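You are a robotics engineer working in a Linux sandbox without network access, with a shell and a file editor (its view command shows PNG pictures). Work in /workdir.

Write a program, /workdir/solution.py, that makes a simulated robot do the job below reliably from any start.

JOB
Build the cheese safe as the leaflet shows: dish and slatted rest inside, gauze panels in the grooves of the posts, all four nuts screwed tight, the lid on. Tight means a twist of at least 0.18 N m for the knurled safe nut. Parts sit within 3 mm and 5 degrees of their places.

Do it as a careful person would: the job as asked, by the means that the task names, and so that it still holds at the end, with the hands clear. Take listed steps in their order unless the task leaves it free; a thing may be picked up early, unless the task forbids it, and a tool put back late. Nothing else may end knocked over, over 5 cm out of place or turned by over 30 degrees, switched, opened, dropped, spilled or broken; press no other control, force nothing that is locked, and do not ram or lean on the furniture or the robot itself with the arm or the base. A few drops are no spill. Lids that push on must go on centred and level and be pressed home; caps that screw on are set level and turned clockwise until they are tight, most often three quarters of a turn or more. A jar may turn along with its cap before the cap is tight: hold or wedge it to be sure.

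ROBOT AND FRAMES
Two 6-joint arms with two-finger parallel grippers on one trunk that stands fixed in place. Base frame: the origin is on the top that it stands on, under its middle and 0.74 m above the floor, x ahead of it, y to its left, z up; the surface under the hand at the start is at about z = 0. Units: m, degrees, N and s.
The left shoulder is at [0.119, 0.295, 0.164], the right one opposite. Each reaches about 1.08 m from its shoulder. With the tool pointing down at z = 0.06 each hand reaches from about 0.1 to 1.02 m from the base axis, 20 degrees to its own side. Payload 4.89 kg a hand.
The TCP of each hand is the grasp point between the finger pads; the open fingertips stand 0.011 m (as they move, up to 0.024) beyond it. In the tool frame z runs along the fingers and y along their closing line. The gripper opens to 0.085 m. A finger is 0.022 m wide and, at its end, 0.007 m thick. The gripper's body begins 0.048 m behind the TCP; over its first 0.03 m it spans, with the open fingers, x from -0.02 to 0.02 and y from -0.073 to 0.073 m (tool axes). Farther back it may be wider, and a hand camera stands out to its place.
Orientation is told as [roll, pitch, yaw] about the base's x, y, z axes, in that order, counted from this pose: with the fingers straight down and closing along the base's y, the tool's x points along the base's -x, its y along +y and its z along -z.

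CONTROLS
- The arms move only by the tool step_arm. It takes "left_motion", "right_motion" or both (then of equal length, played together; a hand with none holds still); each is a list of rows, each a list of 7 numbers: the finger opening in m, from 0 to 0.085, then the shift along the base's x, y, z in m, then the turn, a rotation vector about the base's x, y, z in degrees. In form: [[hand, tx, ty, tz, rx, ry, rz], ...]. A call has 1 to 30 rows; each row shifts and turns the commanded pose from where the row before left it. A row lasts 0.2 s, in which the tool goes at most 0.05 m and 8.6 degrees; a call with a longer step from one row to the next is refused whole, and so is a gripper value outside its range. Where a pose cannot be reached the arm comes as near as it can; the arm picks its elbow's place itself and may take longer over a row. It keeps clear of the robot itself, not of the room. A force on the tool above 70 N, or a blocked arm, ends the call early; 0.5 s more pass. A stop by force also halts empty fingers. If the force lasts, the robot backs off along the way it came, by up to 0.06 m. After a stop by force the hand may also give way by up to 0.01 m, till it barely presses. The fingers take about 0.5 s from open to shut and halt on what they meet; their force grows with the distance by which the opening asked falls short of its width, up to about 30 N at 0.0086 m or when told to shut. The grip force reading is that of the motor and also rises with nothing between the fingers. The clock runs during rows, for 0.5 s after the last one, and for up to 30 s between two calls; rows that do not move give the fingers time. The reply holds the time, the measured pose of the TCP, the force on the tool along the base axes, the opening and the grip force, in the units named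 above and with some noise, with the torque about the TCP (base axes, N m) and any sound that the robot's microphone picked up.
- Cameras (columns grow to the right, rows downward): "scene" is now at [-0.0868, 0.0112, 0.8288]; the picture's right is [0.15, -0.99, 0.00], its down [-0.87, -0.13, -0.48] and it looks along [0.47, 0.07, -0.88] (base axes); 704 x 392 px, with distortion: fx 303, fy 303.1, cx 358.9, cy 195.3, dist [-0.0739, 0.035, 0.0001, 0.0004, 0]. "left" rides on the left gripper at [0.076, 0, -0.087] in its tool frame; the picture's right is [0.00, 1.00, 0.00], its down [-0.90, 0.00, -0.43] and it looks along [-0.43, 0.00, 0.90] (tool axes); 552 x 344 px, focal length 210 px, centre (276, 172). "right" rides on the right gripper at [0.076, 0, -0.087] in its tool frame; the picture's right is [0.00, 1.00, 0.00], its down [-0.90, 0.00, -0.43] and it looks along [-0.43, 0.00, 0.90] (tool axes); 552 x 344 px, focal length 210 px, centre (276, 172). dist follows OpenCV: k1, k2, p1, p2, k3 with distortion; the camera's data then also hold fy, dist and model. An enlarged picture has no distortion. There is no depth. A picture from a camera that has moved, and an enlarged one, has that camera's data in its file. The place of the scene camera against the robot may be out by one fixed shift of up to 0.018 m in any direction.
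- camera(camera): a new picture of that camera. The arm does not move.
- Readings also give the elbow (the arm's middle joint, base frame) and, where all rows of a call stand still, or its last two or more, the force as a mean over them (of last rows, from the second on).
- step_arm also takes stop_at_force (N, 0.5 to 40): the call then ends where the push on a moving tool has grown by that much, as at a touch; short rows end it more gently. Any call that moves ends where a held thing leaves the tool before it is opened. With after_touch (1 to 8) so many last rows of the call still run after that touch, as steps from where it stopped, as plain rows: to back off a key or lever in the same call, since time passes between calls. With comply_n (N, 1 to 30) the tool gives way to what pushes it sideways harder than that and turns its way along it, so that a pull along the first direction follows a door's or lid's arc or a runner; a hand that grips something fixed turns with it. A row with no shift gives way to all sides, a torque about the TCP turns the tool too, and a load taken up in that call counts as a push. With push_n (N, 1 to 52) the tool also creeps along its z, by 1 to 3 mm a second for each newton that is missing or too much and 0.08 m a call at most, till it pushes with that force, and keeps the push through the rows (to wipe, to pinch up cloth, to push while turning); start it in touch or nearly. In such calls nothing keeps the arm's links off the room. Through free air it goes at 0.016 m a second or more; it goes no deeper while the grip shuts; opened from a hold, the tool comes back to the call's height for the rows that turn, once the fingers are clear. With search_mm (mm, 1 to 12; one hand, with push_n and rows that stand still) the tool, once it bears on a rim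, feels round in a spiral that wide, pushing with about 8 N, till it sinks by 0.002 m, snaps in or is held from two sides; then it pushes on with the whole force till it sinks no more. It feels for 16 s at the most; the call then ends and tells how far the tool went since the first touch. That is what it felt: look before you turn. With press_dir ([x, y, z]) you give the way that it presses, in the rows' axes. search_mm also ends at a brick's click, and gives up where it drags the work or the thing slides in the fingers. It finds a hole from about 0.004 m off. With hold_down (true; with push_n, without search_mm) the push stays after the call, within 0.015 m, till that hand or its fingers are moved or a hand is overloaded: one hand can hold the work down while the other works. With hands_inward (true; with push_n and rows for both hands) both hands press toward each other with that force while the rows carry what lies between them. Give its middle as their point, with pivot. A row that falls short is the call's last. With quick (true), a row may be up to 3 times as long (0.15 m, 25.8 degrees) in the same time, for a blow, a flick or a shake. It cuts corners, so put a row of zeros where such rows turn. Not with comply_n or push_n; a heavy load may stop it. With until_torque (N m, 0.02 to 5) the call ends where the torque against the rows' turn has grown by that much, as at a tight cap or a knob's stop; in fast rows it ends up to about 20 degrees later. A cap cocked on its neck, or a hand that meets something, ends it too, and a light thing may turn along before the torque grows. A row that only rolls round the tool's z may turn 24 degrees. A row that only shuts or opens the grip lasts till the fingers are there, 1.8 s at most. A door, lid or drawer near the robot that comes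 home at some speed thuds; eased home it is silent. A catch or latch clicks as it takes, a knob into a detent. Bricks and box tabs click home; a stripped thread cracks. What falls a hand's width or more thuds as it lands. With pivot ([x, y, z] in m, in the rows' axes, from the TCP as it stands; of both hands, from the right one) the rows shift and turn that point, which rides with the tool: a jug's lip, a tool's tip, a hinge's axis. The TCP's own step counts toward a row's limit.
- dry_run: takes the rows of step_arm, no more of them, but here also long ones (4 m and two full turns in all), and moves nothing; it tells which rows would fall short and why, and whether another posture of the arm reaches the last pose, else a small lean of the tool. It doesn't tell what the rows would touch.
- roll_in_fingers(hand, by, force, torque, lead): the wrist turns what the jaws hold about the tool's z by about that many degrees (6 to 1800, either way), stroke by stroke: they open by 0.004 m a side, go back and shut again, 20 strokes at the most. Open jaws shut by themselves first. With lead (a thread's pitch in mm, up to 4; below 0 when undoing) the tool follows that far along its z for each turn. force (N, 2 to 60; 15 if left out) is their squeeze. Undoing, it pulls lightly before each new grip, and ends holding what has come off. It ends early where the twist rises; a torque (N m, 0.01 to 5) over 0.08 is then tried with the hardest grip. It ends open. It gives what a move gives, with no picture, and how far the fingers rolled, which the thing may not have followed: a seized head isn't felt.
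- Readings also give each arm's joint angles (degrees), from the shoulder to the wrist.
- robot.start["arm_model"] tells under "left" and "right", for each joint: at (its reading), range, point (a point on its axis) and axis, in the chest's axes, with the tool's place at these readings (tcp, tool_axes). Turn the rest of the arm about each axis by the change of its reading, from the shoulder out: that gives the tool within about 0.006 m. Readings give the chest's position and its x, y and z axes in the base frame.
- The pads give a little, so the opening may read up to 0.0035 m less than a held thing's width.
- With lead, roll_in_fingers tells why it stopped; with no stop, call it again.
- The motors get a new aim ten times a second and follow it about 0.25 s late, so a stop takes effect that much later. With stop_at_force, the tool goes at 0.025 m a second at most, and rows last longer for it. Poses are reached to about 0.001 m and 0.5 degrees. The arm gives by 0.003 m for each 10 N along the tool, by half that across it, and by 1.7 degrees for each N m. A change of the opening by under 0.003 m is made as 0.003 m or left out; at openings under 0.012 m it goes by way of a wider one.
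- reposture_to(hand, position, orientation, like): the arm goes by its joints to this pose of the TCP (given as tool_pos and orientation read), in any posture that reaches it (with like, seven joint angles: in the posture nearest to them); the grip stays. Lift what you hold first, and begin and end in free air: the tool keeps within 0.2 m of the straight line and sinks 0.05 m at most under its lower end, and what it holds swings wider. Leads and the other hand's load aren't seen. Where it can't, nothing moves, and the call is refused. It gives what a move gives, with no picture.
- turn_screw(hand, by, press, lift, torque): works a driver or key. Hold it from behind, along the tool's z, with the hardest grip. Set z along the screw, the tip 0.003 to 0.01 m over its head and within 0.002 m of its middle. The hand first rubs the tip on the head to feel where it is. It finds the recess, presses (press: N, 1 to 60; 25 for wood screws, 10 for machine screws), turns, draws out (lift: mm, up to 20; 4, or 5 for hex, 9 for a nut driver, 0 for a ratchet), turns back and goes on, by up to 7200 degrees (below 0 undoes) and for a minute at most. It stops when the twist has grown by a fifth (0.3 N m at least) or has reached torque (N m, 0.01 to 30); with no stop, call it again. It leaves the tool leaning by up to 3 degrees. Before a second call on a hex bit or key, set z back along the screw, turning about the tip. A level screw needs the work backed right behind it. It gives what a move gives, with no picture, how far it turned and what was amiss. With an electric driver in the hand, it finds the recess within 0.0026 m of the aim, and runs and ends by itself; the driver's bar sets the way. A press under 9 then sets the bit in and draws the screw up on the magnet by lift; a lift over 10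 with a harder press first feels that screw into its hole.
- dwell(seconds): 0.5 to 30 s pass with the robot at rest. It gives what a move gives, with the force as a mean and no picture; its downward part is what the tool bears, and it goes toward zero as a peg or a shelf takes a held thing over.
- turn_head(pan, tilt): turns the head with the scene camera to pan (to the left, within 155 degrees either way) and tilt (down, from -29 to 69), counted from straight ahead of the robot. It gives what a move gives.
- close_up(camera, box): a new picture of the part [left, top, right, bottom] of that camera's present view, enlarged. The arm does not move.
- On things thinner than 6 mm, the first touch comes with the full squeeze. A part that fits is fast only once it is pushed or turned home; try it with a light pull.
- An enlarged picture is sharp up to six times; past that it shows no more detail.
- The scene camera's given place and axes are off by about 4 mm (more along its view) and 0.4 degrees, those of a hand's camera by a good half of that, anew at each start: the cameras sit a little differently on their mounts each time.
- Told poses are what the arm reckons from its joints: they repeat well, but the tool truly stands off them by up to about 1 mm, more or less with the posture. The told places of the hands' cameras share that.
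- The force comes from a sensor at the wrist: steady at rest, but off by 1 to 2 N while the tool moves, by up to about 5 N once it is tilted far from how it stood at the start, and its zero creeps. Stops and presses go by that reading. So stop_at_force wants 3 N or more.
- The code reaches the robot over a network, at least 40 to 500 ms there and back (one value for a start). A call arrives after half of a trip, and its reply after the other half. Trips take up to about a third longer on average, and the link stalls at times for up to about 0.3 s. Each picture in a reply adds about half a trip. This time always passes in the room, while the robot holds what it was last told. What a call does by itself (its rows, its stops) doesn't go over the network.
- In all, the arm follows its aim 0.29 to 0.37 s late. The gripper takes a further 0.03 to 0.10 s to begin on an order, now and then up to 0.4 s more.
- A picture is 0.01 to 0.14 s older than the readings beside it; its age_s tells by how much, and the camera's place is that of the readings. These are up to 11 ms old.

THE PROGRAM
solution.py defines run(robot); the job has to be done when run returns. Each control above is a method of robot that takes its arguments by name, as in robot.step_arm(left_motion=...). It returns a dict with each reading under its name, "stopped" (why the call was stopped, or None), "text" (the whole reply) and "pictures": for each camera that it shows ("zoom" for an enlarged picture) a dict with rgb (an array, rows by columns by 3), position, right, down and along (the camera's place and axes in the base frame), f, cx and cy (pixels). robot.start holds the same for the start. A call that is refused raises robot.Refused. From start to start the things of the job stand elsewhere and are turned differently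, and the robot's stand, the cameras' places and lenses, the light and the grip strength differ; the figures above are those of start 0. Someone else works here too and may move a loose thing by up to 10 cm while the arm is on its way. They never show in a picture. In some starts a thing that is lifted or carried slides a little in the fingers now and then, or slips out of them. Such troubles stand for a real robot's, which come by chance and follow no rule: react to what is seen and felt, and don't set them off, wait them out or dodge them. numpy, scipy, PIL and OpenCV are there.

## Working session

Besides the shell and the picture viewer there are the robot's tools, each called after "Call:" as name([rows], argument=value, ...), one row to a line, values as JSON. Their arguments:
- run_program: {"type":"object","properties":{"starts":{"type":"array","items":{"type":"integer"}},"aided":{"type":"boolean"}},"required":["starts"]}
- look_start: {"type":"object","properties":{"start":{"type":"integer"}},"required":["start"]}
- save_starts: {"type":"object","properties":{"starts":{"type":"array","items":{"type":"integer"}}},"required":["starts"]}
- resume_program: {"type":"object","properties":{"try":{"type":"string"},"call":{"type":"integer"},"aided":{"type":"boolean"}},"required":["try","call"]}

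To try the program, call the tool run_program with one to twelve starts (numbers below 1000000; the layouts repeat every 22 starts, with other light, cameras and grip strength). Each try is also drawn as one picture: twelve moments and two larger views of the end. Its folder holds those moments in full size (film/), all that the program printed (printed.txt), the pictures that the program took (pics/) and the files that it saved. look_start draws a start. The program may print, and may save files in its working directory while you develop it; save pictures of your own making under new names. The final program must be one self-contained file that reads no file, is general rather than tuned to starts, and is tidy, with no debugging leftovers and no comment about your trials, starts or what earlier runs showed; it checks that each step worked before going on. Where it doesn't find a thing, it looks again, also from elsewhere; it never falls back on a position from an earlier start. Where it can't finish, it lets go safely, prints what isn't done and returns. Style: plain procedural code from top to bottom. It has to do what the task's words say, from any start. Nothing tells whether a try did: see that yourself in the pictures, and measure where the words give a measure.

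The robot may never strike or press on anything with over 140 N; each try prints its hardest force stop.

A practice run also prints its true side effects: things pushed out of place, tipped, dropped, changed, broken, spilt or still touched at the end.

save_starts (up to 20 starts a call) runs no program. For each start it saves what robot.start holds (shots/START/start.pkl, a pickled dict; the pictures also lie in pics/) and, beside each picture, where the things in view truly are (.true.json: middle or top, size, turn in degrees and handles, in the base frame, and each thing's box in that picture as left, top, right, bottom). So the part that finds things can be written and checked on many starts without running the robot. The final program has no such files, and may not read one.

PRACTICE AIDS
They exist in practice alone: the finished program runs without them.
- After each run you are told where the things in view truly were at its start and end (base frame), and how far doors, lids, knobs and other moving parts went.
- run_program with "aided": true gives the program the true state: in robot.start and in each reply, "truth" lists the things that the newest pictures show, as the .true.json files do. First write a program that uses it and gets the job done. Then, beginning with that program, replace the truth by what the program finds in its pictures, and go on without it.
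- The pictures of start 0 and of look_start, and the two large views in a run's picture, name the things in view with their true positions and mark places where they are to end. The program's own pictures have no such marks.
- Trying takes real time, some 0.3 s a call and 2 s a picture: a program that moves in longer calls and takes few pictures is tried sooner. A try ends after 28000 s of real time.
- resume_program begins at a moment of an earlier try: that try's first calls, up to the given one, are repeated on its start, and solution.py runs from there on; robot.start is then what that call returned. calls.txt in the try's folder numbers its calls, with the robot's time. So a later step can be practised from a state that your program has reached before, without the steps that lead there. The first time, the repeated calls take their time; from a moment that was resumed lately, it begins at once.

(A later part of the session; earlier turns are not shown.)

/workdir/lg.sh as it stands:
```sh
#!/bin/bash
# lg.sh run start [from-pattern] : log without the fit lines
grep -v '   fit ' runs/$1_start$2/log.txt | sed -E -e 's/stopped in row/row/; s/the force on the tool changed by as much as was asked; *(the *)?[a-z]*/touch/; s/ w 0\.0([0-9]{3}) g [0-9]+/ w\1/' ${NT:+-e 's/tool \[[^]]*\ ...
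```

Call:
run_program(starts=[222,224,232,233,234,235,236,237,238,239,240,241])

```text
start 222: the program ran to its end; ended at 1470 s after 640 calls; force stops 0; side effects: none; picture: runs/030_start222/film.png
truly, at the start (base frame, m): cheese safe base middle [0.21, 0.177, 0.08], turned -27.0 degrees; grooved safe post middle [0.225, 0.584, 0.066], turned 90.0 degrees; grooved safe post middle [0.225, 0.518, 0.066], turned 90.0 degrees; grooved safe post middle [0.225, 0.452, 0.066], turned 90.0 degrees; grooved safe post middle [0.225, 0.386, 0.066], turned 90.0 degrees; long gauze panel middle [0.375, 0.485, 0.063], turned -90.0 degrees; long gauze panel middle [0.44, 0.485, 0.063], turned -90.0 degrees; short gauze panel middle [0.305, 0.554, 0.063], turned -90.0 degrees; short gauze panel middle [0.305, 0.416, 0.063], turned -90.0 degrees; little vinegar dish middle [0.562, 0.373, 0.018], turned 34.0 degrees; slatted cheese rest middle [0.576, 0.61, 0.022], turned 140.0 degrees; safe top frame middle [0.386, -0.185, 0.024], turned -90.0 degrees; cheese safe lid middle [0.242, -0.133, 0.03], turned -90.0 degrees; knurled safe nut middle [0.146, -0.157, 0.009], turned -39.0 degrees; knurled safe nut middle [0.215, -0.299, 0.017], turned -90.0 degrees; knurled safe nut middle [0.271, -0.247, 0.017], turned -90.0 degrees
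truly, at the end (base frame, m): cheese safe base middle [0.414, 0.145, 0.08], turned -90.0 degrees; grooved safe post middle [0.476, 0.24, 0.073], turned -179.0 degrees; grooved safe post middle [0.352, 0.24, 0.073], turned -90.0 degrees; grooved safe post middle [0.352, 0.05, 0.073], turned -2.0 degrees; grooved safe post middle [0.476, 0.05, 0.073], turned 91.0 degrees; long gauze panel middle [0.476, 0.145, 0.076], turned 90.0 degrees; long gauze panel middle [0.352, 0.145, 0.076], turned 90.0 degrees; short gauze panel middle [0.414, 0.05, 0.076], turned -180.0 degrees; short gauze panel middle [0.413, 0.24, 0.076], turned -180.0 degrees; little vinegar dish middle [0.414, 0.145, 0.025], turned -6.0 degrees; slatted cheese rest middle [0.414, 0.145, 0.037], turned 90.0 degrees; safe top frame middle [0.414, 0.145, 0.137], turned -90.0 degrees; cheese safe lid middle [0.414, 0.146, 0.157], turned -90.0 degrees; knurled safe nut middle [0.476, 0.05, 0.151], turned -60.0 degrees; knurled safe nut middle [0.352, 0.24, 0.151], turned -82.0 degrees; knurled safe nut middle [0.476, 0.24, 0.151], turned -107.0 degrees
The cheese safe is built.

start 224: the program ran to its end; ended at 362 s after 201 calls; force stops 0; side effects: none; picture: runs/030_start224/film.png
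truly, at the start (base frame, m): cheese safe base middle [0.196, 0.146, 0.08], turned 82.0 degrees; grooved safe post middle [0.275, 0.534, 0.066], turned 90.0 degrees; grooved safe post middle [0.275, 0.468, 0.066], turned 90.0 degrees; grooved safe post middle [0.275, 0.402, 0.066], turned 90.0 degrees; grooved safe post middle [0.275, 0.336, 0.066], turned 90.0 degrees; long gauze panel middle [0.425, 0.435, 0.063], turned -90.0 degrees; long gauze panel middle [0.49, 0.435, 0.063], turned -90.0 degrees; short gauze panel middle [0.355, 0.504, 0.063], turned -90.0 degrees; short gauze panel middle [0.355, 0.366, 0.063], turned -90.0 degrees; little vinegar dish middle [0.618, 0.343, 0.018], turned 3.0 degrees; slatted cheese rest middle [0.632, 0.477, 0.03], turned 117.0 degrees; safe top frame middle [0.436, -0.235, 0.024], turned -90.0 degrees; cheese safe lid middle [0.292, -0.183, 0.03], turned -90.0 degrees; knurled safe nut middle [0.072, -0.177, 0.009], turned 142.0 degrees; knurled safe nut middle [0.265, -0.349, 0.017], turned -90.0 degrees; knurled safe nut middle [0.419, -0.089, 0.01], turned 127.0 degrees
truly, at the end (base frame, m): cheese safe base middle [0.411, 0.098, 0.08], turned 90.0 degrees; grooved safe post middle [0.275, 0.534, 0.066], turned 90.0 degrees; grooved safe post middle [0.275, 0.468, 0.066], turned 90.0 degrees; grooved safe post middle [0.309, 0.403, 0.053], turned 90.0 degrees; grooved safe post middle [0.473, 0.004, 0.073], turned 91.0 degrees; long gauze panel middle [0.425, 0.435, 0.063], turned -90.0 degrees; long gauze panel middle [0.49, 0.435, 0.063], turned -90.0 degrees; short gauze panel middle [0.355, 0.504, 0.063], turned -90.0 degrees; short gauze panel middle [0.361, 0.366, 0.062], turned -90.0 degrees; little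 vinegar dish middle [0.411, 0.098, 0.025], turned -69.0 degrees; slatted cheese rest middle [0.41, 0.098, 0.037], turned 90.0 degrees; safe top frame middle [0.436, -0.235, 0.024], turned -90.0 degrees; cheese safe lid middle [0.292, -0.183, 0.03], turned -90.0 degrees; knurled safe nut middle [0.072, -0.177, 0.009], turned 142.0 degrees; knurled safe nut middle [0.265, -0.349, 0.017], turned -90.0 degrees; knurled safe nut middle [0.419, -0.089, 0.01], turned 127.0 degrees
Stopped because no hand can take the post 5. Not yet in place: post, post, post, long, long, short, short, frame, nut, nut, nut, nut, lid.

start 232: the program ran to its end; ended at 244 s after 118 calls; force stops 0; side effects: none; picture: runs/030_start232/film.png
truly, at the start (base frame, m): cheese safe base middle [0.167, 0.071, 0.08], turned -102.0 degrees; grooved safe post middle [0.225, 0.402, 0.066], turned 90.0 degrees; grooved safe post middle [0.225, 0.336, 0.066], turned 90.0 degrees; long gauze panel middle [0.375, 0.435, 0.063], turned -90.0 degrees; long gauze panel middle [0.44, 0.435, 0.063], turned -90.0 degrees; short gauze panel middle [0.305, 0.504, 0.063], turned -90.0 degrees; short gauze panel middle [0.305, 0.366, 0.063], turned -90.0 degrees; little vinegar dish middle [0.6, 0.366, 0.018], turned 94.0 degrees; slatted cheese rest middle [0.554, 0.484, 0.03], turned -92.0 degrees; safe top frame middle [0.386, -0.235, 0.024], turned -90.0 degrees; cheese safe lid middle [0.242, -0.183, 0.03], turned -90.0 degrees; knurled safe nut middle [0.117, -0.251, 0.009], turned 101.0 degrees; knurled safe nut middle [0.225, -0.342, 0.017], turned -102.0 degrees; knurled safe nut middle [0.271, -0.297, 0.017], turned -90.0 degrees; knurled safe nut middle [0.271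, -0.349, 0.017], turned -90.0 degrees; cheese safe leaflet middle [0.577, -0.31, 0.133], turned -90.0 degrees
truly, at the end (base frame, m): cheese safe base middle [0.411, 0.099, 0.08], turned -90.0 degrees; grooved safe post middle [0.225, 0.534, 0.066], turned 90.0 degrees; grooved safe post middle [0.225, 0.468, 0.066], turned 90.0 degrees; grooved safe post middle [0.225, 0.402, 0.066], turned 90.0 degrees; grooved safe post middle [0.225, 0.336, 0.066], turned 90.0 degrees; long gauze panel middle [0.375, 0.435, 0.063], turned -90.0 degrees; long gauze panel middle [0.44, 0.435, 0.063], turned -90.0 degrees; short gauze panel middle [0.305, 0.504, 0.063], turned -90.0 degrees; short gauze panel middle [0.305, 0.366, 0.063], turned -90.0 degrees; little vinegar dish middle [0.6, 0.366, 0.018], turned 94.0 degrees; slatted cheese rest middle [0.554, 0.484, 0.03], turned -92.0 degrees; safe top frame middle [0.386, -0.235, 0.024], turned -90.0 degrees; cheese safe lid middle [0.242, -0.183, 0.03], turned -90.0 degrees; knurled safe nut middle [0.117, -0.251, 0.009], turned 101.0 degrees; knurled safe nut middle [0.225, -0.342, 0.017], turned -102.0 degrees; knurled safe nut middle [0.271, -0.297, 0.017], turned -90.0 degrees
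Stopped because the dish 10 was not found. Not yet in place: dish, rest, post, post, post, post, long, long, short, short, frame, nut, nut, nut, nut, lid.

start 233: the program ran to its end; ended at 1408 s after 631 calls; force stops 0; side effects: none; picture: runs/030_start233/film.png
truly, at the start (base frame, m): cheese safe base middle [0.251, 0.161, 0.08], turned -124.0 degrees; long gauze panel middle [0.375, 0.485, 0.063], turned -90.0 degrees; long gauze panel middle [0.44, 0.485, 0.063], turned -90.0 degrees; short gauze panel middle [0.305, 0.554, 0.063], turned -90.0 degrees; short gauze panel middle [0.305, 0.416, 0.063], turned -90.0 degrees; little vinegar dish middle [0.566, 0.367, 0.018], turned 29.0 degrees; slatted cheese rest middle [0.601, 0.56, 0.027], turned 107.0 degrees; safe top frame middle [0.386, -0.185, 0.024], turned -90.0 degrees; cheese safe lid middle [0.242, -0.133, 0.03], turned -90.0 degrees; knurled safe nut middle [0.197, -0.255, 0.017], turned 10.0 degrees; knurled safe nut middle [0.215, -0.299, 0.017], turned -90.0 degrees; knurled safe nut middle [0.256, -0.248, 0.017], turned 43.0 degrees; knurled safe nut middle [0.271, -0.299, 0.017], turned -90.0 degrees; safe shelf board middle [0.54, 0.485, 0.004], turned -90.0 degrees; safe panel board middle [0.33, 0.485, 0.01], turned -90.0 degrees; cheese safe leaflet middle [0.577, -0.26, 0.133], turned -90.0 degrees
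truly, at the end (base frame, m): cheese safe base middle [0.409, 0.151, 0.08], turned -89.0 degrees; grooved safe post middle [0.47, 0.246, 0.073], turned -179.0 degrees; grooved safe post middle [0.346, 0.245, 0.073], turned -89.0 degrees; grooved safe post middle [0.348, 0.055, 0.073], turned 2.0 degrees; grooved safe post middle [0.472, 0.056, 0.073], turned 90.0 degrees; long gauze panel middle [0.47, 0.151, 0.076], turned 91.0 degrees; long gauze panel middle [0.347, 0.15, 0.076], turned 90.0 degrees; short gauze panel middle [0.409, 0.056, 0.076], turned -179.0 degrees; little vinegar dish middle [0.408, 0.151, 0.025], turned 2.0 degrees; slatted cheese rest middle [0.409, 0.151, 0.037], turned -89.0 degrees; safe top frame middle [0.409, 0.151, 0.137], turned -89.0 degrees; cheese safe lid middle [0.409, 0.15, 0.157], turned -89.0 degrees; knurled safe nut middle [0.348, 0.055, 0.151], turned 22.0 degrees; knurled safe nut middle [0.346, 0.245, 0.151], turned -77.0 degrees; knurled safe nut middle [0.472, 0.056, 0.151], turned 19.0 degrees; knurled safe nut middle [0.47, 0.246, 0.151], turned -62.0 degrees
The cheese safe is built.

start 234: the program ran to its end; ended at 1530 s after 675 calls; force stops 0; side effects: none; picture: runs/030_start234/film.png
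truly, at the start (base frame, m): cheese safe base middle [0.224, 0.12, 0.08], turned 59.0 degrees; grooved safe post middle [0.225, 0.584, 0.066], turned 90.0 degrees; grooved safe post middle [0.225, 0.518, 0.066], turned 90.0 degrees; grooved safe post middle [0.225, 0.452, 0.066], turned 90.0 degrees; grooved safe post middle [0.225, 0.386, 0.066], turned 90.0 degrees; long gauze panel middle [0.375, 0.485, 0.063], turned -90.0 degrees; long gauze panel middle [0.44, 0.485, 0.063], turned -90.0 degrees; short gauze panel middle [0.305, 0.554, 0.063], turned -90.0 degrees; short gauze panel middle [0.305, 0.416, 0.063], turned -90.0 degrees; little vinegar dish middle [0.595, 0.341, 0.018], turned 24.0 degrees; slatted cheese rest middle [0.563, 0.453, 0.03], turned 91.0 degrees; safe top frame middle [0.386, -0.185, 0.024], turned -90.0 degrees; cheese safe lid middle [0.242, -0.133, 0.03], turned -90.0 degrees; knurled safe nut middle [0.204, -0.335, 0.013], turned -4.0 degrees; knurled safe nut middle [0.37, -0.34, 0.013], turned 180.0 degrees; knurled safe nut middle [0.271, -0.299, 0.017], turned -90.0 degrees
truly, at the end (base frame, m): cheese safe base middle [0.411, 0.156, 0.08], turned 87.0 degrees; grooved safe post middle [0.478, 0.248, 0.073], turned 179.0 degrees; grooved safe post middle [0.354, 0.254, 0.073], turned -93.0 degrees; grooved safe post middle [0.345, 0.064, 0.073], turned -3.0 degrees; grooved safe post middle [0.468, 0.058, 0.073], turned 87.0 degrees; long gauze panel middle [0.35, 0.159, 0.076], turned 87.0 degrees; long gauze panel middle [0.473, 0.152, 0.076], turned 87.0 degrees; short gauze panel middle [0.407, 0.061, 0.076], turned 177.0 degrees; short gauze panel middle [0.416, 0.251, 0.076], turned 177.0 degrees; little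 vinegar dish middle [0.411, 0.156, 0.025], turned 46.0 degrees; slatted cheese rest middle [0.411, 0.156, 0.037], turned -93.0 degrees; safe top frame middle [0.41, 0.155, 0.137], turned -93.0 degrees; cheese safe lid middle [0.41, 0.155, 0.157], turned -93.0 degrees; knurled safe nut middle [0.468, 0.058, 0.151], turned -55.0 degrees; knurled safe nut middle [0.354, 0.254, 0.151], turned 103.0 degrees; knurled safe nut middle [0.344, 0.064, 0.151], turned -38.0 degrees
The cheese safe is built.

start 235: the program ran to its end; ended at 1460 s after 632 calls; force stops 0; side effects: none; picture: runs/030_start235/film.png
truly, at the start (base frame, m): cheese safe base middle [0.216, -0.039, 0.08], turned 122.0 degrees; grooved safe post middle [0.275, 0.384, 0.066], turned 90.0 degrees; grooved safe post middle [0.275, 0.318, 0.066], turned 90.0 degrees; grooved safe post middle [0.275, 0.252, 0.066], turned 90.0 degrees; grooved safe post middle [0.275, 0.186, 0.066], turned 90.0 degrees; long gauze panel middle [0.425, 0.285, 0.063], turned -90.0 degrees; long gauze panel middle [0.49, 0.285, 0.063], turned -90.0 degrees; short gauze panel middle [0.355, 0.354, 0.063], turned -90.0 degrees; short gauze panel middle [0.355, 0.216, 0.063], turned -90.0 degrees; little vinegar dish middle [0.563, 0.163, 0.018], turned 159.0 degrees; slatted cheese rest middle [0.627, 0.386, 0.026], turned -31.0 degrees; safe top frame middle [0.436, -0.385, 0.024], turned -90.0 degrees; cheese safe lid middle [0.292, -0.333, 0.03], turned -90.0 degrees; knurled safe nut middle [0.16, -0.379, 0.009], turned 120.0 degrees; knurled safe nut middle [0.275, -0.491, 0.017], turned 19.0 degrees; knurled safe nut middle [0.39, -0.236, 0.009], turned 86.0 degrees
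truly, at the end (base frame, m): cheese safe base middle [0.409, -0.045, 0.08], turned 90.0 degrees; grooved safe post middle [0.472, 0.049, 0.073], turned 179.0 degrees; grooved safe post middle [0.47, -0.141, 0.073], turned 88.0 degrees; grooved safe post middle [0.345, -0.14, 0.073], turned 0.0 degrees; long gauze panel middle [0.471, -0.046, 0.076], turned -90.0 degrees; short gauze panel middle [0.407, -0.14, 0.076], turned 180.0 degrees; little vinegar dish middle [0.409, -0.045, 0.025], turned 128.0 degrees; slatted cheese rest middle [0.408, -0.046, 0.037], turned -90.0 degrees; safe top frame middle [0.409, -0.046, 0.137], turned 90.0 degrees; cheese safe lid middle [0.409, -0.046, 0.157], turned -91.0 degrees; knurled safe nut middle [0.47, -0.141, 0.151], turned 92.0 degrees; knurled safe nut middle [0.347, 0.05, 0.151], turned 112.0 degrees; knurled safe nut middle [0.471, 0.049, 0.151], turned 78.0 degrees; knurled safe nut middle [0.346, -0.14, 0.151], turned -48.0 degrees; cheese safe leaflet middle [0.629, -0.433, 0.133], turned -89.0 degrees; safe shelf board middle [0.59, 0.285, 0.004], turned -90.0 degrees
The cheese safe is built.

start 236: the program ran to its end; ended at 1353 s after 656 calls; force stops 0; side effects: none; picture: runs/030_start236/film.png
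truly, at the start (base frame, m): cheese safe base middle [0.209, 0.025, 0.08], turned -36.0 degrees; grooved safe post middle [0.275, 0.434, 0.066], turned 90.0 degrees; grooved safe post middle [0.275, 0.368, 0.066], turned 90.0 degrees; grooved safe post middle [0.275, 0.302, 0.066], turned 90.0 degrees; grooved safe post middle [0.275, 0.236, 0.066], turned 90.0 degrees; long gauze panel middle [0.425, 0.335, 0.063], turned -90.0 degrees; long gauze panel middle [0.49, 0.335, 0.063], turned -90.0 degrees; short gauze panel middle [0.355, 0.404, 0.063], turned -90.0 degrees; short gauze panel middle [0.355, 0.266, 0.063], turned -90.0 degrees; little vinegar dish middle [0.624, 0.193, 0.014], turned -49.0 degrees; slatted cheese rest middle [0.627, 0.381, 0.03], turned -98.0 degrees; safe top frame middle [0.436, -0.335, 0.024], turned -90.0 degrees; cheese safe lid middle [0.292, -0.283, 0.03], turned -90.0 degrees; knurled safe nut middle [0.149, -0.321, 0.009], turned 179.0 degrees; knurled safe nut middle [0.234, -0.479, 0.01], turned 87.0 degrees; knurled safe nut middle [0.321, -0.397, 0.017], turned -90.0 degrees
truly, at the end (base frame, m): cheese safe base middle [0.411, -0.003, 0.08], turned -89.0 degrees; grooved safe post middle [0.471, 0.094, 0.073], turned -179.0 degrees; grooved safe post middle [0.346, 0.091, 0.073], turned -89.0 degrees; grooved safe post middle [0.351, -0.099, 0.073], turned 1.0 degrees; grooved safe post middle [0.475, -0.097, 0.073], turned 91.0 degrees; long gauze panel middle [0.473, -0.002, 0.076], turned 91.0 degrees; long gauze panel middle [0.349, -0.004, 0.076], turned 91.0 degrees; short gauze panel middle [0.413, -0.097, 0.076], turned -179.0 degrees; little vinegar dish middle [0.411, -0.002, 0.025], turned -12.0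 degrees; slatted cheese rest middle [0.411, -0.003, 0.037], turned 91.0 degrees; safe top frame middle [0.411, -0.003, 0.137], turned 91.0 degrees; cheese safe lid middle [0.411, -0.002, 0.157], turned -89.0 degrees; knurled safe nut middle [0.475, -0.096, 0.151], turned 143.0 degrees; knurled safe nut middle [0.351, -0.099, 0.151], turned 125.0 degrees; knurled safe nut middle [0.471, 0.094, 0.151], turned -47.0 degrees; knurled safe nut middle [0.347, 0.091, 0.151], turned -26.0 degrees
The cheese safe is built.

start 237: the simulator could not run this start; take another

start 238: the program ran to its end; ended at 693 s after 320 calls; force stops 0; side effects: none; picture: runs/030_start238/film.png
truly, at the start (base frame, m): cheese safe base middle [0.192, 0.136, 0.08], turned -97.0 degrees; grooved safe post middle [0.275, 0.534, 0.066], turned 90.0 degrees; grooved safe post middle [0.275, 0.468, 0.066], turned 90.0 degrees; grooved safe post middle [0.275, 0.402, 0.066], turned 90.0 degrees; grooved safe post middle [0.275, 0.336, 0.066], turned 90.0 degrees; long gauze panel middle [0.425, 0.435, 0.063], turned -90.0 degrees; long gauze panel middle [0.49, 0.435, 0.063], turned -90.0 degrees; short gauze panel middle [0.355, 0.504, 0.063], turned -90.0 degrees; short gauze panel middle [0.355, 0.366, 0.063], turned -90.0 degrees; little vinegar dish middle [0.617, 0.346, 0.018], turned -118.0 degrees; slatted cheese rest middle [0.622, 0.565, 0.026], turned 17.0 degrees; safe top frame middle [0.436, -0.235, 0.024], turned -90.0 degrees; cheese safe lid middle [0.292, -0.183, 0.03], turned -90.0 degrees; knurled safe nut middle [0.162, -0.219, 0.009], turned -120.0 degrees; knurled safe nut middle [0.259, -0.361, 0.017], turned -39.0 degrees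; knurled safe nut middle [0.44, -0.09, 0.01], turned 63.0 degrees
truly, at the end (base frame, m): cheese safe base middle [0.41, 0.101, 0.08], turned -90.0 degrees; grooved safe post middle [0.275, 0.534, 0.066], turned 90.0 degrees; grooved safe post middle [0.393, 0.323, 0.066], turned -7.0 degrees; grooved safe post middle [0.349, 0.006, 0.073], turned 0.0 degrees; grooved safe post middle [0.473, 0.007, 0.073], turned 90.0 degrees; long gauze panel middle [0.425, 0.435, 0.063], turned -90.0 degrees; long gauze panel middle [0.49, 0.435, 0.063], turned -90.0 degrees; short gauze panel middle [0.355, 0.504, 0.063], turned -90.0 degrees; short gauze panel middle [0.355, 0.366, 0.063], turned -90.0 degrees; little vinegar dish middle [0.41, 0.101, 0.025], turned -146.0 degrees; slatted cheese rest middle [0.411, 0.101, 0.037], turned -90.0 degrees; safe top frame middle [0.436, -0.235, 0.024], turned -90.0 degrees; cheese safe lid middle [0.292, -0.183, 0.03], turned -90.0 degrees; knurled safe nut middle [0.162, -0.219, 0.009], turned -120.0 degrees; knurled safe nut middle [0.259, -0.361, 0.017], turned -39.0 degrees; knurled safe nut middle [0.44, -0.09, 0.01], turned 63.0 degrees
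Stopped because the post 6 was not found. Not yet in place: post, post, long, long, short, short, frame, nut, nut, nut, nut, lid.

start 239: the program ran to its end; ended at 1539 s after 663 calls; force stops 0; side effects: none; picture: runs/030_start239/film.png
truly, at the start (base frame, m): cheese safe base middle [0.293, -0.094, 0.08], turned 155.0 degrees; grooved safe post middle [0.225, 0.384, 0.066], turned 90.0 degrees; grooved safe post middle [0.225, 0.318, 0.066], turned 90.0 degrees; grooved safe post middle [0.225, 0.252, 0.066], turned 90.0 degrees; grooved safe post middle [0.225, 0.186, 0.066], turned 90.0 degrees; long gauze panel middle [0.375, 0.285, 0.063], turned -90.0 degrees; long gauze panel middle [0.44, 0.285, 0.063], turned -90.0 degrees; short gauze panel middle [0.305, 0.354, 0.063], turned -90.0 degrees; short gauze panel middle [0.305, 0.216, 0.063], turned -90.0 degrees; little vinegar dish middle [0.583, 0.165, 0.018], turned 176.0 degrees; slatted cheese rest middle [0.577, 0.284, 0.03], turned 83.0 degrees; safe top frame middle [0.386, -0.385, 0.024], turned -90.0 degrees; cheese safe lid middle [0.242, -0.333, 0.03], turned -90.0 degrees; knurled safe nut middle [0.191, -0.494, 0.017], turned -124.0 degrees; knurled safe nut middle [0.271, -0.447, 0.017], turned -90.0 degrees; knurled safe nut middle [0.271, -0.499, 0.017], turned -90.0 degrees
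truly, at the end (base frame, m): cheese safe base middle [0.406, -0.053, 0.08], turned 91.0 degrees; grooved safe post middle [0.343, 0.04, 0.073], turned -89.0 degrees; grooved safe post middle [0.467, 0.043, 0.073], turned -179.0 degrees; grooved safe post middle [0.47, -0.147, 0.073], turned 92.0 degrees; grooved safe post middle [0.346, -0.149, 0.073], turned 1.0 degrees; long gauze panel middle [0.469, -0.052, 0.076], turned 91.0 degrees; long gauze panel middle [0.344, -0.054, 0.076], turned 91.0 degrees; short gauze panel middle [0.409, -0.149, 0.076], turned -179.0 degrees; little vinegar dish middle [0.407, -0.054, 0.025], turned -162.0 degrees; slatted cheese rest middle [0.406, -0.053, 0.037], turned -89.0 degrees; safe top frame middle [0.406, -0.053, 0.137], turned 91.0 degrees; cheese safe lid middle [0.407, -0.053, 0.157], turned -89.0 degrees; knurled safe nut middle [0.346, -0.149, 0.151], turned -149.0 degrees; knurled safe nut middle [0.47, -0.147, 0.151], turned -94.0 degrees; knurled safe nut middle [0.467, 0.043, 0.151], turned -42.0 degrees; knurled safe nut middle [0.343, 0.041, 0.151], turned 99.0 degrees
The cheese safe is built.

start 240: the program ran to its end; ended at 1783 s after 787 calls; force stops 0; side effects: none; picture: runs/030_start240/film.png
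truly, at the start (base frame, m): grooved safe post middle [0.225, 0.484, 0.066], turned 90.0 degrees; grooved safe post middle [0.225, 0.418, 0.066], turned 90.0 degrees; grooved safe post middle [0.225, 0.352, 0.066], turned 90.0 degrees; long gauze panel middle [0.375, 0.385, 0.063], turned -90.0 degrees; long gauze panel middle [0.44, 0.385, 0.063], turned -90.0 degrees; short gauze panel middle [0.305, 0.454, 0.063], turned -90.0 degrees; short gauze panel middle [0.305, 0.316, 0.063], turned -90.0 degrees; little vinegar dish middle [0.61, 0.303, 0.018], turned 0.0 degrees; slatted cheese rest middle [0.587, 0.422, 0.026], turned 89.0 degrees; safe top frame middle [0.386, -0.285, 0.024], turned -90.0 degrees; cheese safe lid middle [0.242, -0.233, 0.03], turned -90.0 degrees; knurled safe nut middle [0.134, -0.22, 0.009], turned -178.0 degrees; knurled safe nut middle [0.215, -0.399, 0.017], turned -90.0 degrees; knurled safe nut middle [0.271, -0.347, 0.017], turned -90.0 degrees; knurled safe nut middle [0.271, -0.399, 0.017], turned -90.0 degrees; cheese safe leaflet middle [0.577, -0.36, 0.133], turned -90.0 degrees
truly, at the end (base frame, m): cheese safe base middle [0.408, 0.053, 0.08], turned -89.0 degrees; grooved safe post middle [0.468, 0.15, 0.073], turned -179.0 degrees; grooved safe post middle [0.348, -0.043, 0.073], turned 1.0 degrees; grooved safe post middle [0.472, -0.041, 0.073], turned 91.0 degrees; long gauze panel middle [0.47, 0.054, 0.076], turned 91.0 degrees; short gauze panel middle [0.411, -0.043, 0.076], turned -179.0 degrees; little vinegar dish middle [0.408, 0.053, 0.025], turned 35.0 degrees; slatted cheese rest middle [0.408, 0.053, 0.037], turned -89.0 degrees; safe top frame middle [0.408, 0.054, 0.137], turned -89.0 degrees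; cheese safe lid middle [0.407, 0.053, 0.157], turned -89.0 degrees; knurled safe nut middle [0.468, 0.15, 0.151], turned -175.0 degrees; knurled safe nut middle [0.344, 0.147, 0.151], turned 118.0 degrees; knurled safe nut middle [0.348, -0.043, 0.151], turned -47.0 degrees; knurled safe nut middle [0.472, -0.04, 0.151], turned -56.0 degrees; cheese safe leaflet middle [0.577, -0.36, 0.133], turned -90.0 degrees; safe shelf board middle [0.574, 0.316, 0.004], turned -81.0 degrees
The cheese safe is built.

start 241: the program ran to its end; ended at 873 s after 518 calls; force stops 0; side effects: none; picture: runs/030_start241/film.png
truly, at the start (base frame, m): cheese safe base middle [0.193, -0.013, 0.08], turned -92.0 degrees; grooved safe post middle [0.175, 0.368, 0.066], turned 90.0 degrees; grooved safe post middle [0.175, 0.302, 0.066], turned 90.0 degrees; grooved safe post middle [0.175, 0.236, 0.066], turned 90.0 degrees; long gauze panel middle [0.325, 0.335, 0.063], turned -90.0 degrees; long gauze panel middle [0.39, 0.335, 0.063], turned -90.0 degrees; short gauze panel middle [0.255, 0.404, 0.063], turned -90.0 degrees; short gauze panel middle [0.255, 0.266, 0.063], turned -90.0 degrees; little vinegar dish middle [0.555, 0.202, 0.017], turned -57.0 degrees; slatted cheese rest middle [0.543, 0.373, 0.03], turned -74.0 degrees; safe top frame middle [0.336, -0.335, 0.024], turned -90.0 degrees; cheese safe lid middle [0.192, -0.283, 0.03], turned -90.0 degrees; knurled safe nut middle [0.179, -0.465, 0.017], turned -83.0 degrees; knurled safe nut middle [0.221, -0.397, 0.017], turned -90.0 degrees; knurled safe nut middle [0.221, -0.449, 0.017], turned -90.0 degrees; cheese safe leaflet middle [0.527, -0.41, 0.133], turned -90.0 degrees
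truly, at the end (base frame, m): cheese safe base middle [0.41, -0.003, 0.08], turned -89.0 degrees; grooved safe post middle [0.348, 0.091, 0.073], turned -90.0 degrees; grooved safe post middle [0.349, -0.099, 0.073], turned -1.0 degrees; grooved safe post middle [0.472, 0.092, 0.073], turned -180.0 degrees; grooved safe post middle [0.474, -0.098, 0.073], turned 91.0 degrees; long gauze panel middle [0.349, -0.004, 0.076], turned 91.0 degrees; long gauze panel middle [0.473, -0.003, 0.076], turned 91.0 degrees; short gauze panel middle [0.31, 0.402, 0.022], turned -97.0 degrees; short gauze panel middle [0.41, 0.092, 0.076], turned 1.0 degrees; little vinegar dish middle [0.41, -0.003, 0.025], turned -45.0 degrees; slatted cheese rest middle [0.411, -0.003, 0.037], turned -89.0 degrees; safe top frame middle [0.336, -0.335, 0.024], turned -90.0 degrees; cheese safe lid middle [0.192, -0.283, 0.03], turned -90.0 degrees; knurled safe nut middle [0.071, -0.288, 0.009], turned 57.0 degrees; knurled safe nut middle [0.179, -0.465, 0.017], turned -83.0 degrees; knurled safe nut middle [0.221, -0.397, 0.017], turned -90.0 degrees
Stopped because no hand can take the short 3. Not yet in place: short, frame, nut, nut, nut, nut, lid.
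```

```bash
cd /workdir; for s in 224; do NT=1 W=170 ./lg.sh 030 $s 'post 4 done|post 7 done' | head -60; done
```

```text
 263.0 CHECKPOINT post 4 done call 138 wall 1196 cpu 30
 263.0 plan post 5 cost 0.38 [0.0 0.0 116.0 | 0.0 0.0 -90.0]
 275.6 at grasp post 5 True [-0.3 0.1 0.5 | 0.1 0.0 0.0] F [-0.1, -0.2, 1.1] T [0.05, 0.0, 0.03] w403
 277.0 closed F [0.1, -0.8, 0.9] T [-0.01, 0.02, 0.02] w240
 279.7 SLIP post 5 F [0.5, 0.2, -0.4] T [-0.01, 0.08, 0.0] w000 row 10 (left hand): the held thing left the tool; None
 279.7 TROUBLE the post 5 slipped out of the fingers
 279.7 CHECKPOINT trouble post 5 call 146 wall 1260 cpu 31
 295.6 spots []
 295.6 option [265.3 402.2 15.5 | 3.9 -50.4 175.1] 0.61 gap -4.4
 295.6 inspected post 5 2 [265.3 402.2 15.5 | 3.9 -50.4 175.1] 0.61 hunt 0.60
 305.5 option [265.1 401.5 17.2 | 5.9 -50.3 172.6] 0.65 gap -4.3
 305.5 inspected post 5 2 [265.1 401.5 17.2 | 5.9 -50.3 172.6] 0.65 hunt 0.61
 330.7 spots []
 330.7 option [265.4 402.4 17.7 | 1.9 -50.7 177.7] 0.67 gap -4.7
 330.7 inspected post 5 2 [265.4 402.4 17.7 | 1.9 -50.7 177.7] 0.67 hunt 0.59
 341.1 option [265.5 401.9 17.9 | 1.5 -50.8 178.2] 0.63 gap -4.8
 341.1 inspected post 5 2 [265.5 401.9 17.9 | 1.5 -50.8 178.2] 0.63 hunt 0.63
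 357.9 TROUBLE no hand can take the post 5
 357.9 CHECKPOINT trouble post 5 call 197 wall 1530 cpu 58
 357.9 Traceback (most recent call last):
<run_path>.Trouble: no hand can take the post 5
 357.9 CHECKPOINT failed call 197 wall 1530 cpu 58
```

View /workdir/runs/030_start224/film.png

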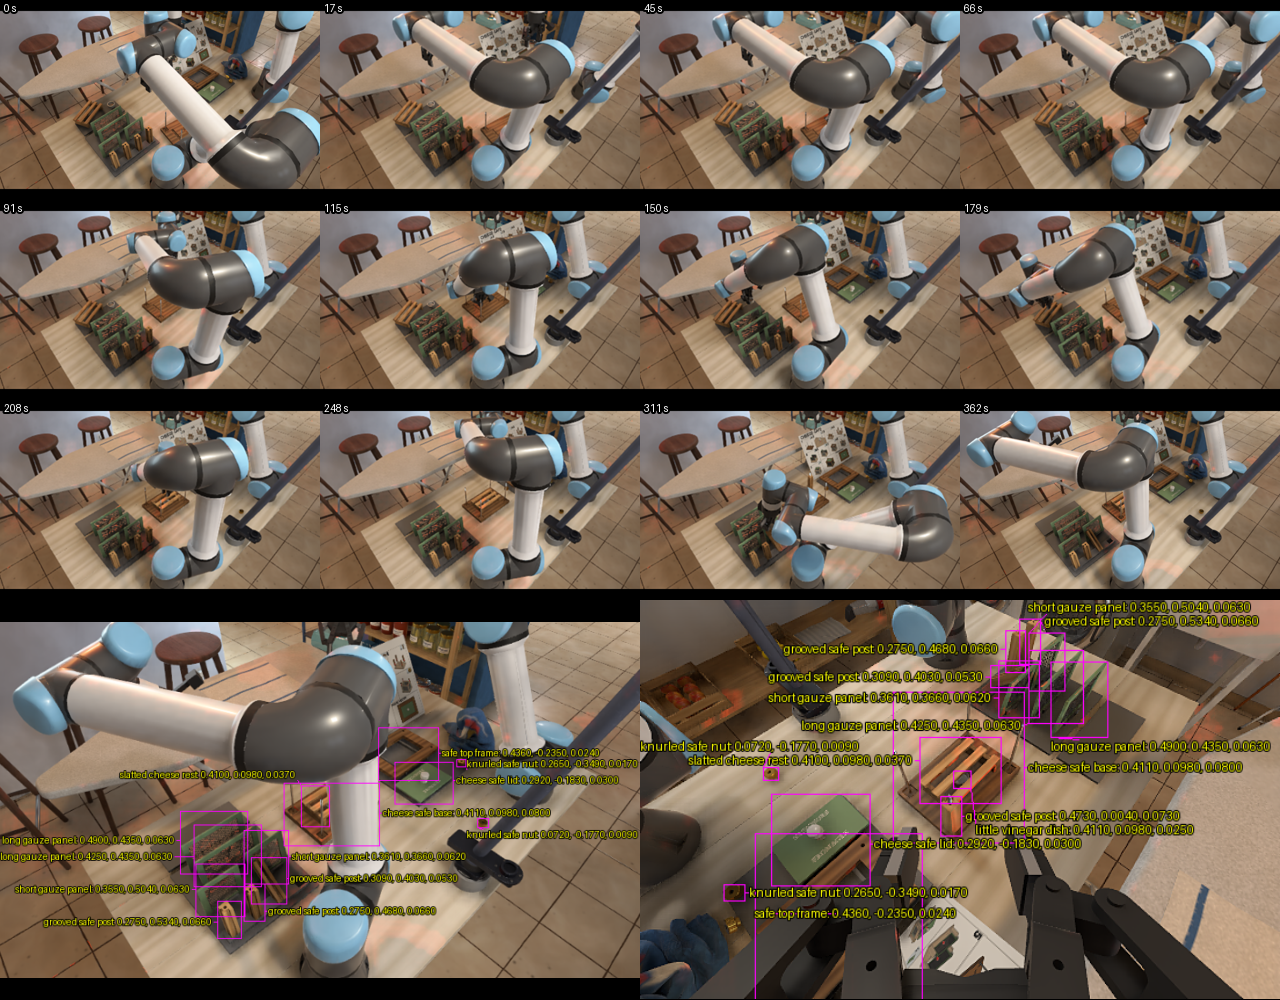

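```bash
cd /workdir && NT=1 W=170 ./lg.sh 030 232 'CHECKPOINT ready' | head -50; echo; NT=1 W=170 ./lg.sh 030 238 'post 5 done' | head -70
```

```text
 115.5 CHECKPOINT ready call 50 wall 537 cpu 15
 123.4 spots []
 123.4 option [597.2 360.1 5.0 | -11.3 12.8 26.7] 0.40 gap 1.2
 123.4 inspected dish 10 2 [597.2 360.1 5.0 | -0.0 17.0 68.7] 0.40 hunt 0.81
 136.2 option [598.6 369.0 8.3 | 6.1 -8.8 74.4] 0.36 gap 6.0
 136.2 inspected dish 10 2 [598.6 369.0 8.3 | 0.0 10.7 -70.4] 0.36 hunt 0.75
 151.1 spots []
 151.1 option [416.5 541.6 14.3 | -29.8 -49.9 -53.5] 0.20 gap -6.5
 151.1 inspected dish 10 2 [416.5 541.6 14.3 | 0.0 56.0 89.8] 0.20 hunt 0.53
 160.4 spots []
 160.4 option [602.4 367.3 6.3 | -5.9 0.1 112.0] 0.47 gap 5.1
 160.4 inspected dish 10 2 [600.7 366.6 7.3 | -0.0 0.0 -159.2] 0.48 hunt 0.81
 172.5 option [598.5 368.5 7.9 | 6.7 -7.2 73.8] 0.37 gap 5.9
 172.5 inspected dish 10 2 [598.5 368.5 7.9 | 0.0 9.8 -63.0] 0.37 hunt 0.75
 182.9 spots []
 182.9 option [329.0 544.9 14.6 | 57.5 28.8 163.7] 0.23 gap -8.5
 182.9 inspected dish 10 2 [329.0 544.9 14.6 | 0.0 61.9 90.8] 0.23 hunt 0.48
 192.4 spots []
 192.4 option [390.5 278.7 15.9 | -52.2 73.2 37.1] 0.13 gap -2.9
 192.4 inspected dish 10 2 [390.5 278.7 15.9 | 0.0 79.8 90.4] 0.13 hunt 0.47
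 202.7 spots []
 202.7 option [490.1 132.4 24.2 | 115.5 72.9 114.7] 0.12 gap -3.9
 202.7 inspected dish 10 2 [490.1 132.4 24.2 | -180.0 82.7 -179.8] 0.12 hunt 0.51
 212.7 spots []
 212.7 option [310.7 67.3 32.1 | 119.8 -86.5 60.8] 0.16 gap -0.3
 212.7 inspected dish 10 2 [310.7 67.3 32.1 | 180.0 88.3 -179.4] 0.16 hunt 0.53
 223.0 spots []
 223.0 option [113.0 512.4 25.3 | -150.1 70.0 125.6] 0.10 gap 2.2
 223.0 inspected dish 10 2 [113.0 512.4 25.3 | 180.0 72.8 94.2] 0.10 hunt 0.42
 233.8 spots []
 233.8 option [203.1 361.8 31.7 | 147.2 76.1 -32.2] 0.24 gap 1.6
 233.8 inspected dish 10 2 [203.1 361.8 31.7 | 180.0 78.3 1.4] 0.24 hunt 0.57
 233.8 Traceback (most recent call last):
<run_path>.Trouble: the dish 10 was not found
 233.8 CHECKPOINT failed call 116 wall 1083 cpu 70

 387.4 CHECKPOINT post 5 done call 180 wall 1747 cpu 42
 387.4 plan post 6 cost 1.10 [-4.2 0.0 117.5 | 0.0 -15.0 0.0]
 407.4 at grasp post 6 True [0.5 -1.0 0.4 | -0.1 -0.3 0.2] F [-1.1, 0.2, 0.1] T [-0.09, -0.12, -0.04] w404
 408.9 closed F [-0.9, 0.4, 0.3] T [-0.12, -0.1, -0.04] w240
 417.0 SLIP post 6 F [-0.4, 0.1, -0.3] T [-0.02, -0.03, 0.02] w000 row 18 (left hand): the held thing left the tool; None
 417.0 TROUBLE the post 6 slipped out of the fingers
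 417.0 CHECKPOINT trouble post 6 call 191 wall 1856 cpu 44
 434.0 spots []
 434.0 option [440.4 210.5 37.5 | -99.2 19.1 89.8] 0.26 gap -9.6
 434.0 inspected post 6 2 [325.8 204.8 20.0 | -65.3 68.9 -63.9] 0.26 hunt 0.50
 445.6 spots []
 445.6 option [342.2 111.3 55.5 | 109.1 -28.8 170.1] 0.29 gap -8.8
 445.6 inspected post 6 2 [343.1 222.4 22.3 | 59.2 -55.9 25.8] 0.29 hunt 0.50
 457.9 option [343.2 68.1 27.3 | 84.8 -20.0 -180.0] 0.19 gap -3.1
 457.9 inspected post 6 2 [343.2 68.1 27.3 | 84.8 -20.0 -180.0] 0.19 hunt 0.43
 471.1 spots []
 471.1 option [490.9 210.6 24.2 | -78.3 16.5 89.8] 0.58 gap -5.1
 471.1 inspected post 6 2 [490.9 210.6 24.2 | -78.3 16.5 89.8] 0.58 hunt 0.55
 483.4 option [375.3 205.0 26.7 | 25.2 85.3 24.9] 0.26 gap -5.7
 483.4 inspected post 6 2 [375.3 205.0 26.7 | 25.2 85.3 24.9] 0.26 hunt 0.44
 496.5 spots []
 496.5 option [410.3 175.7 65.4 | -85.3 -79.7 175.1] 0.37 gap -5.0
 496.5 inspected post 6 2 [410.3 175.7 65.4 | -85.3 -79.7 175.1] 0.37 hunt 0.56
 508.7 option [405.0 162.8 113.8 | 108.6 -21.9 -8.3] 0.20 gap 12.5
 508.7 inspected post 6 2 [402.7 52.1 79.4 | 51.6 -61.6 -146.3] 0.20 hunt 0.51
 520.6 spots []
 520.6 option [448.2 176.1 66.5 | -107.3 -82.4 -163.0] 0.30 gap -8.1
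 520.6 inspected post 6 2 [447.9 60.2 61.9 | 87.7 7.2 179.6] 0.30 hunt 0.49
 532.4 option [439.5 43.9 64.9 | 89.9 -65.4 -179.9] 0.30 gap -5.6
 532.4 inspected post 6 2 [439.5 43.9 64.9 | 89.9 -65.4 -179.9] 0.30 hunt 0.48
 545.7 spots []
 545.7 option [211.0 463.2 84.1 | -165.4 -40.0 -100.0] 0.06 gap -4.9
 545.7 inspected post 6 2 [227.4 387.0 -1.8 | 41.0 11.2 179.6] 0.06 hunt 0.21
 558.1 spots []
 558.1 option [532.1 566.3 -0.5 | -83.0 -0.7 179.6] 0.17 gap -11.1
 558.1 inspected post 6 2 [532.1 566.3 -0.5 | -83.0 -0.7 179.6] 0.17 hunt 0.31
 572.0 spots []
 572.0 option [184.1 154.3 19.9 | -57.4 17.6 -75.4] 0.09 gap 14.1
 572.0 inspected post 6 2 [184.1 154.3 19.9 | -57.4 17.6 -75.4] 0.09 hunt 0.15
 584.2 spots []
 584.2 option [69.0 46.3 224.0 | -57.0 18.7 -168.6] 0.38 gap 1.8
 584.2 inspected post 6 2 [69.0 46.3 224.0 | -57.0 18.7 -168.6] 0.38 hunt 0.08
 597.2 option [44.8 -29.8 440.6 | 174.4 36.6 170.2] 0.33 gap -8.9
 597.2 inspected post 6 2 [114.6 -30.4 348.0 | -36.7 -4.5 83.5] 0.33 hunt 0.24
 612.5 spots []
 612.5 option [283.5 677.8 101.9 | -161.6 32.1 57.6] 0.00 gap 6.3
 612.5 inspected post 6 2 [221.2 648.1 8.7 | -33.5 15.5 -42.5] 0.00 hunt 0.04
 626.6 spots []
 626.6 option [441.5 128.5 67.2 | 86.0 -33.0 0.0] 0.35 gap -2.7
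 626.6 inspected post 6 2 [441.5 128.5 67.2 | 86.0 -33.0 0.0] 0.35 hunt 0.55
 639.2 option [444.9 141.0 49.5 | 78.2 -6.3 0.0] 0.29 gap -15.5
 639.2 inspected post 6 2 [444.9 141.0 49.5 | 78.2 -6.3 0.0] 0.29 hunt 0.51
 652.8 spots []
 652.8 option [382.8 -225.3 70.5 | -167.8 -69.2 77.9] 0.37 gap -7.9
 652.8 inspected post 6 2 [380.9 -116.5 30.3 | 69.7 4.3 -0.6] 0.37 hunt 0.52
 669.5 option [364.7 -132.4 42.4 | -154.4 -88.7 -118.8] 0.13 gap -2.0
 669.5 inspected post 6 2 [358.1 -248.2 39.9 | 88.8 0.6 176.7] 0.13 hunt 0.51
 681.8 spots []
 681.8 option [51.9 19.8 387.9 | -96.3 -7.1 -76.7] 0.00 gap -0.3
 681.8 inspected post 6 2 [164.5 44.8 375.4 | 48.8 80.6 -118.3] 0.00 hunt 0.13
 681.8 Traceback (most recent call last):
<run_path>.Trouble: the post 6 was not found
 681.8 CHECKPOINT failed call 316 wall 2839 cpu 150
```

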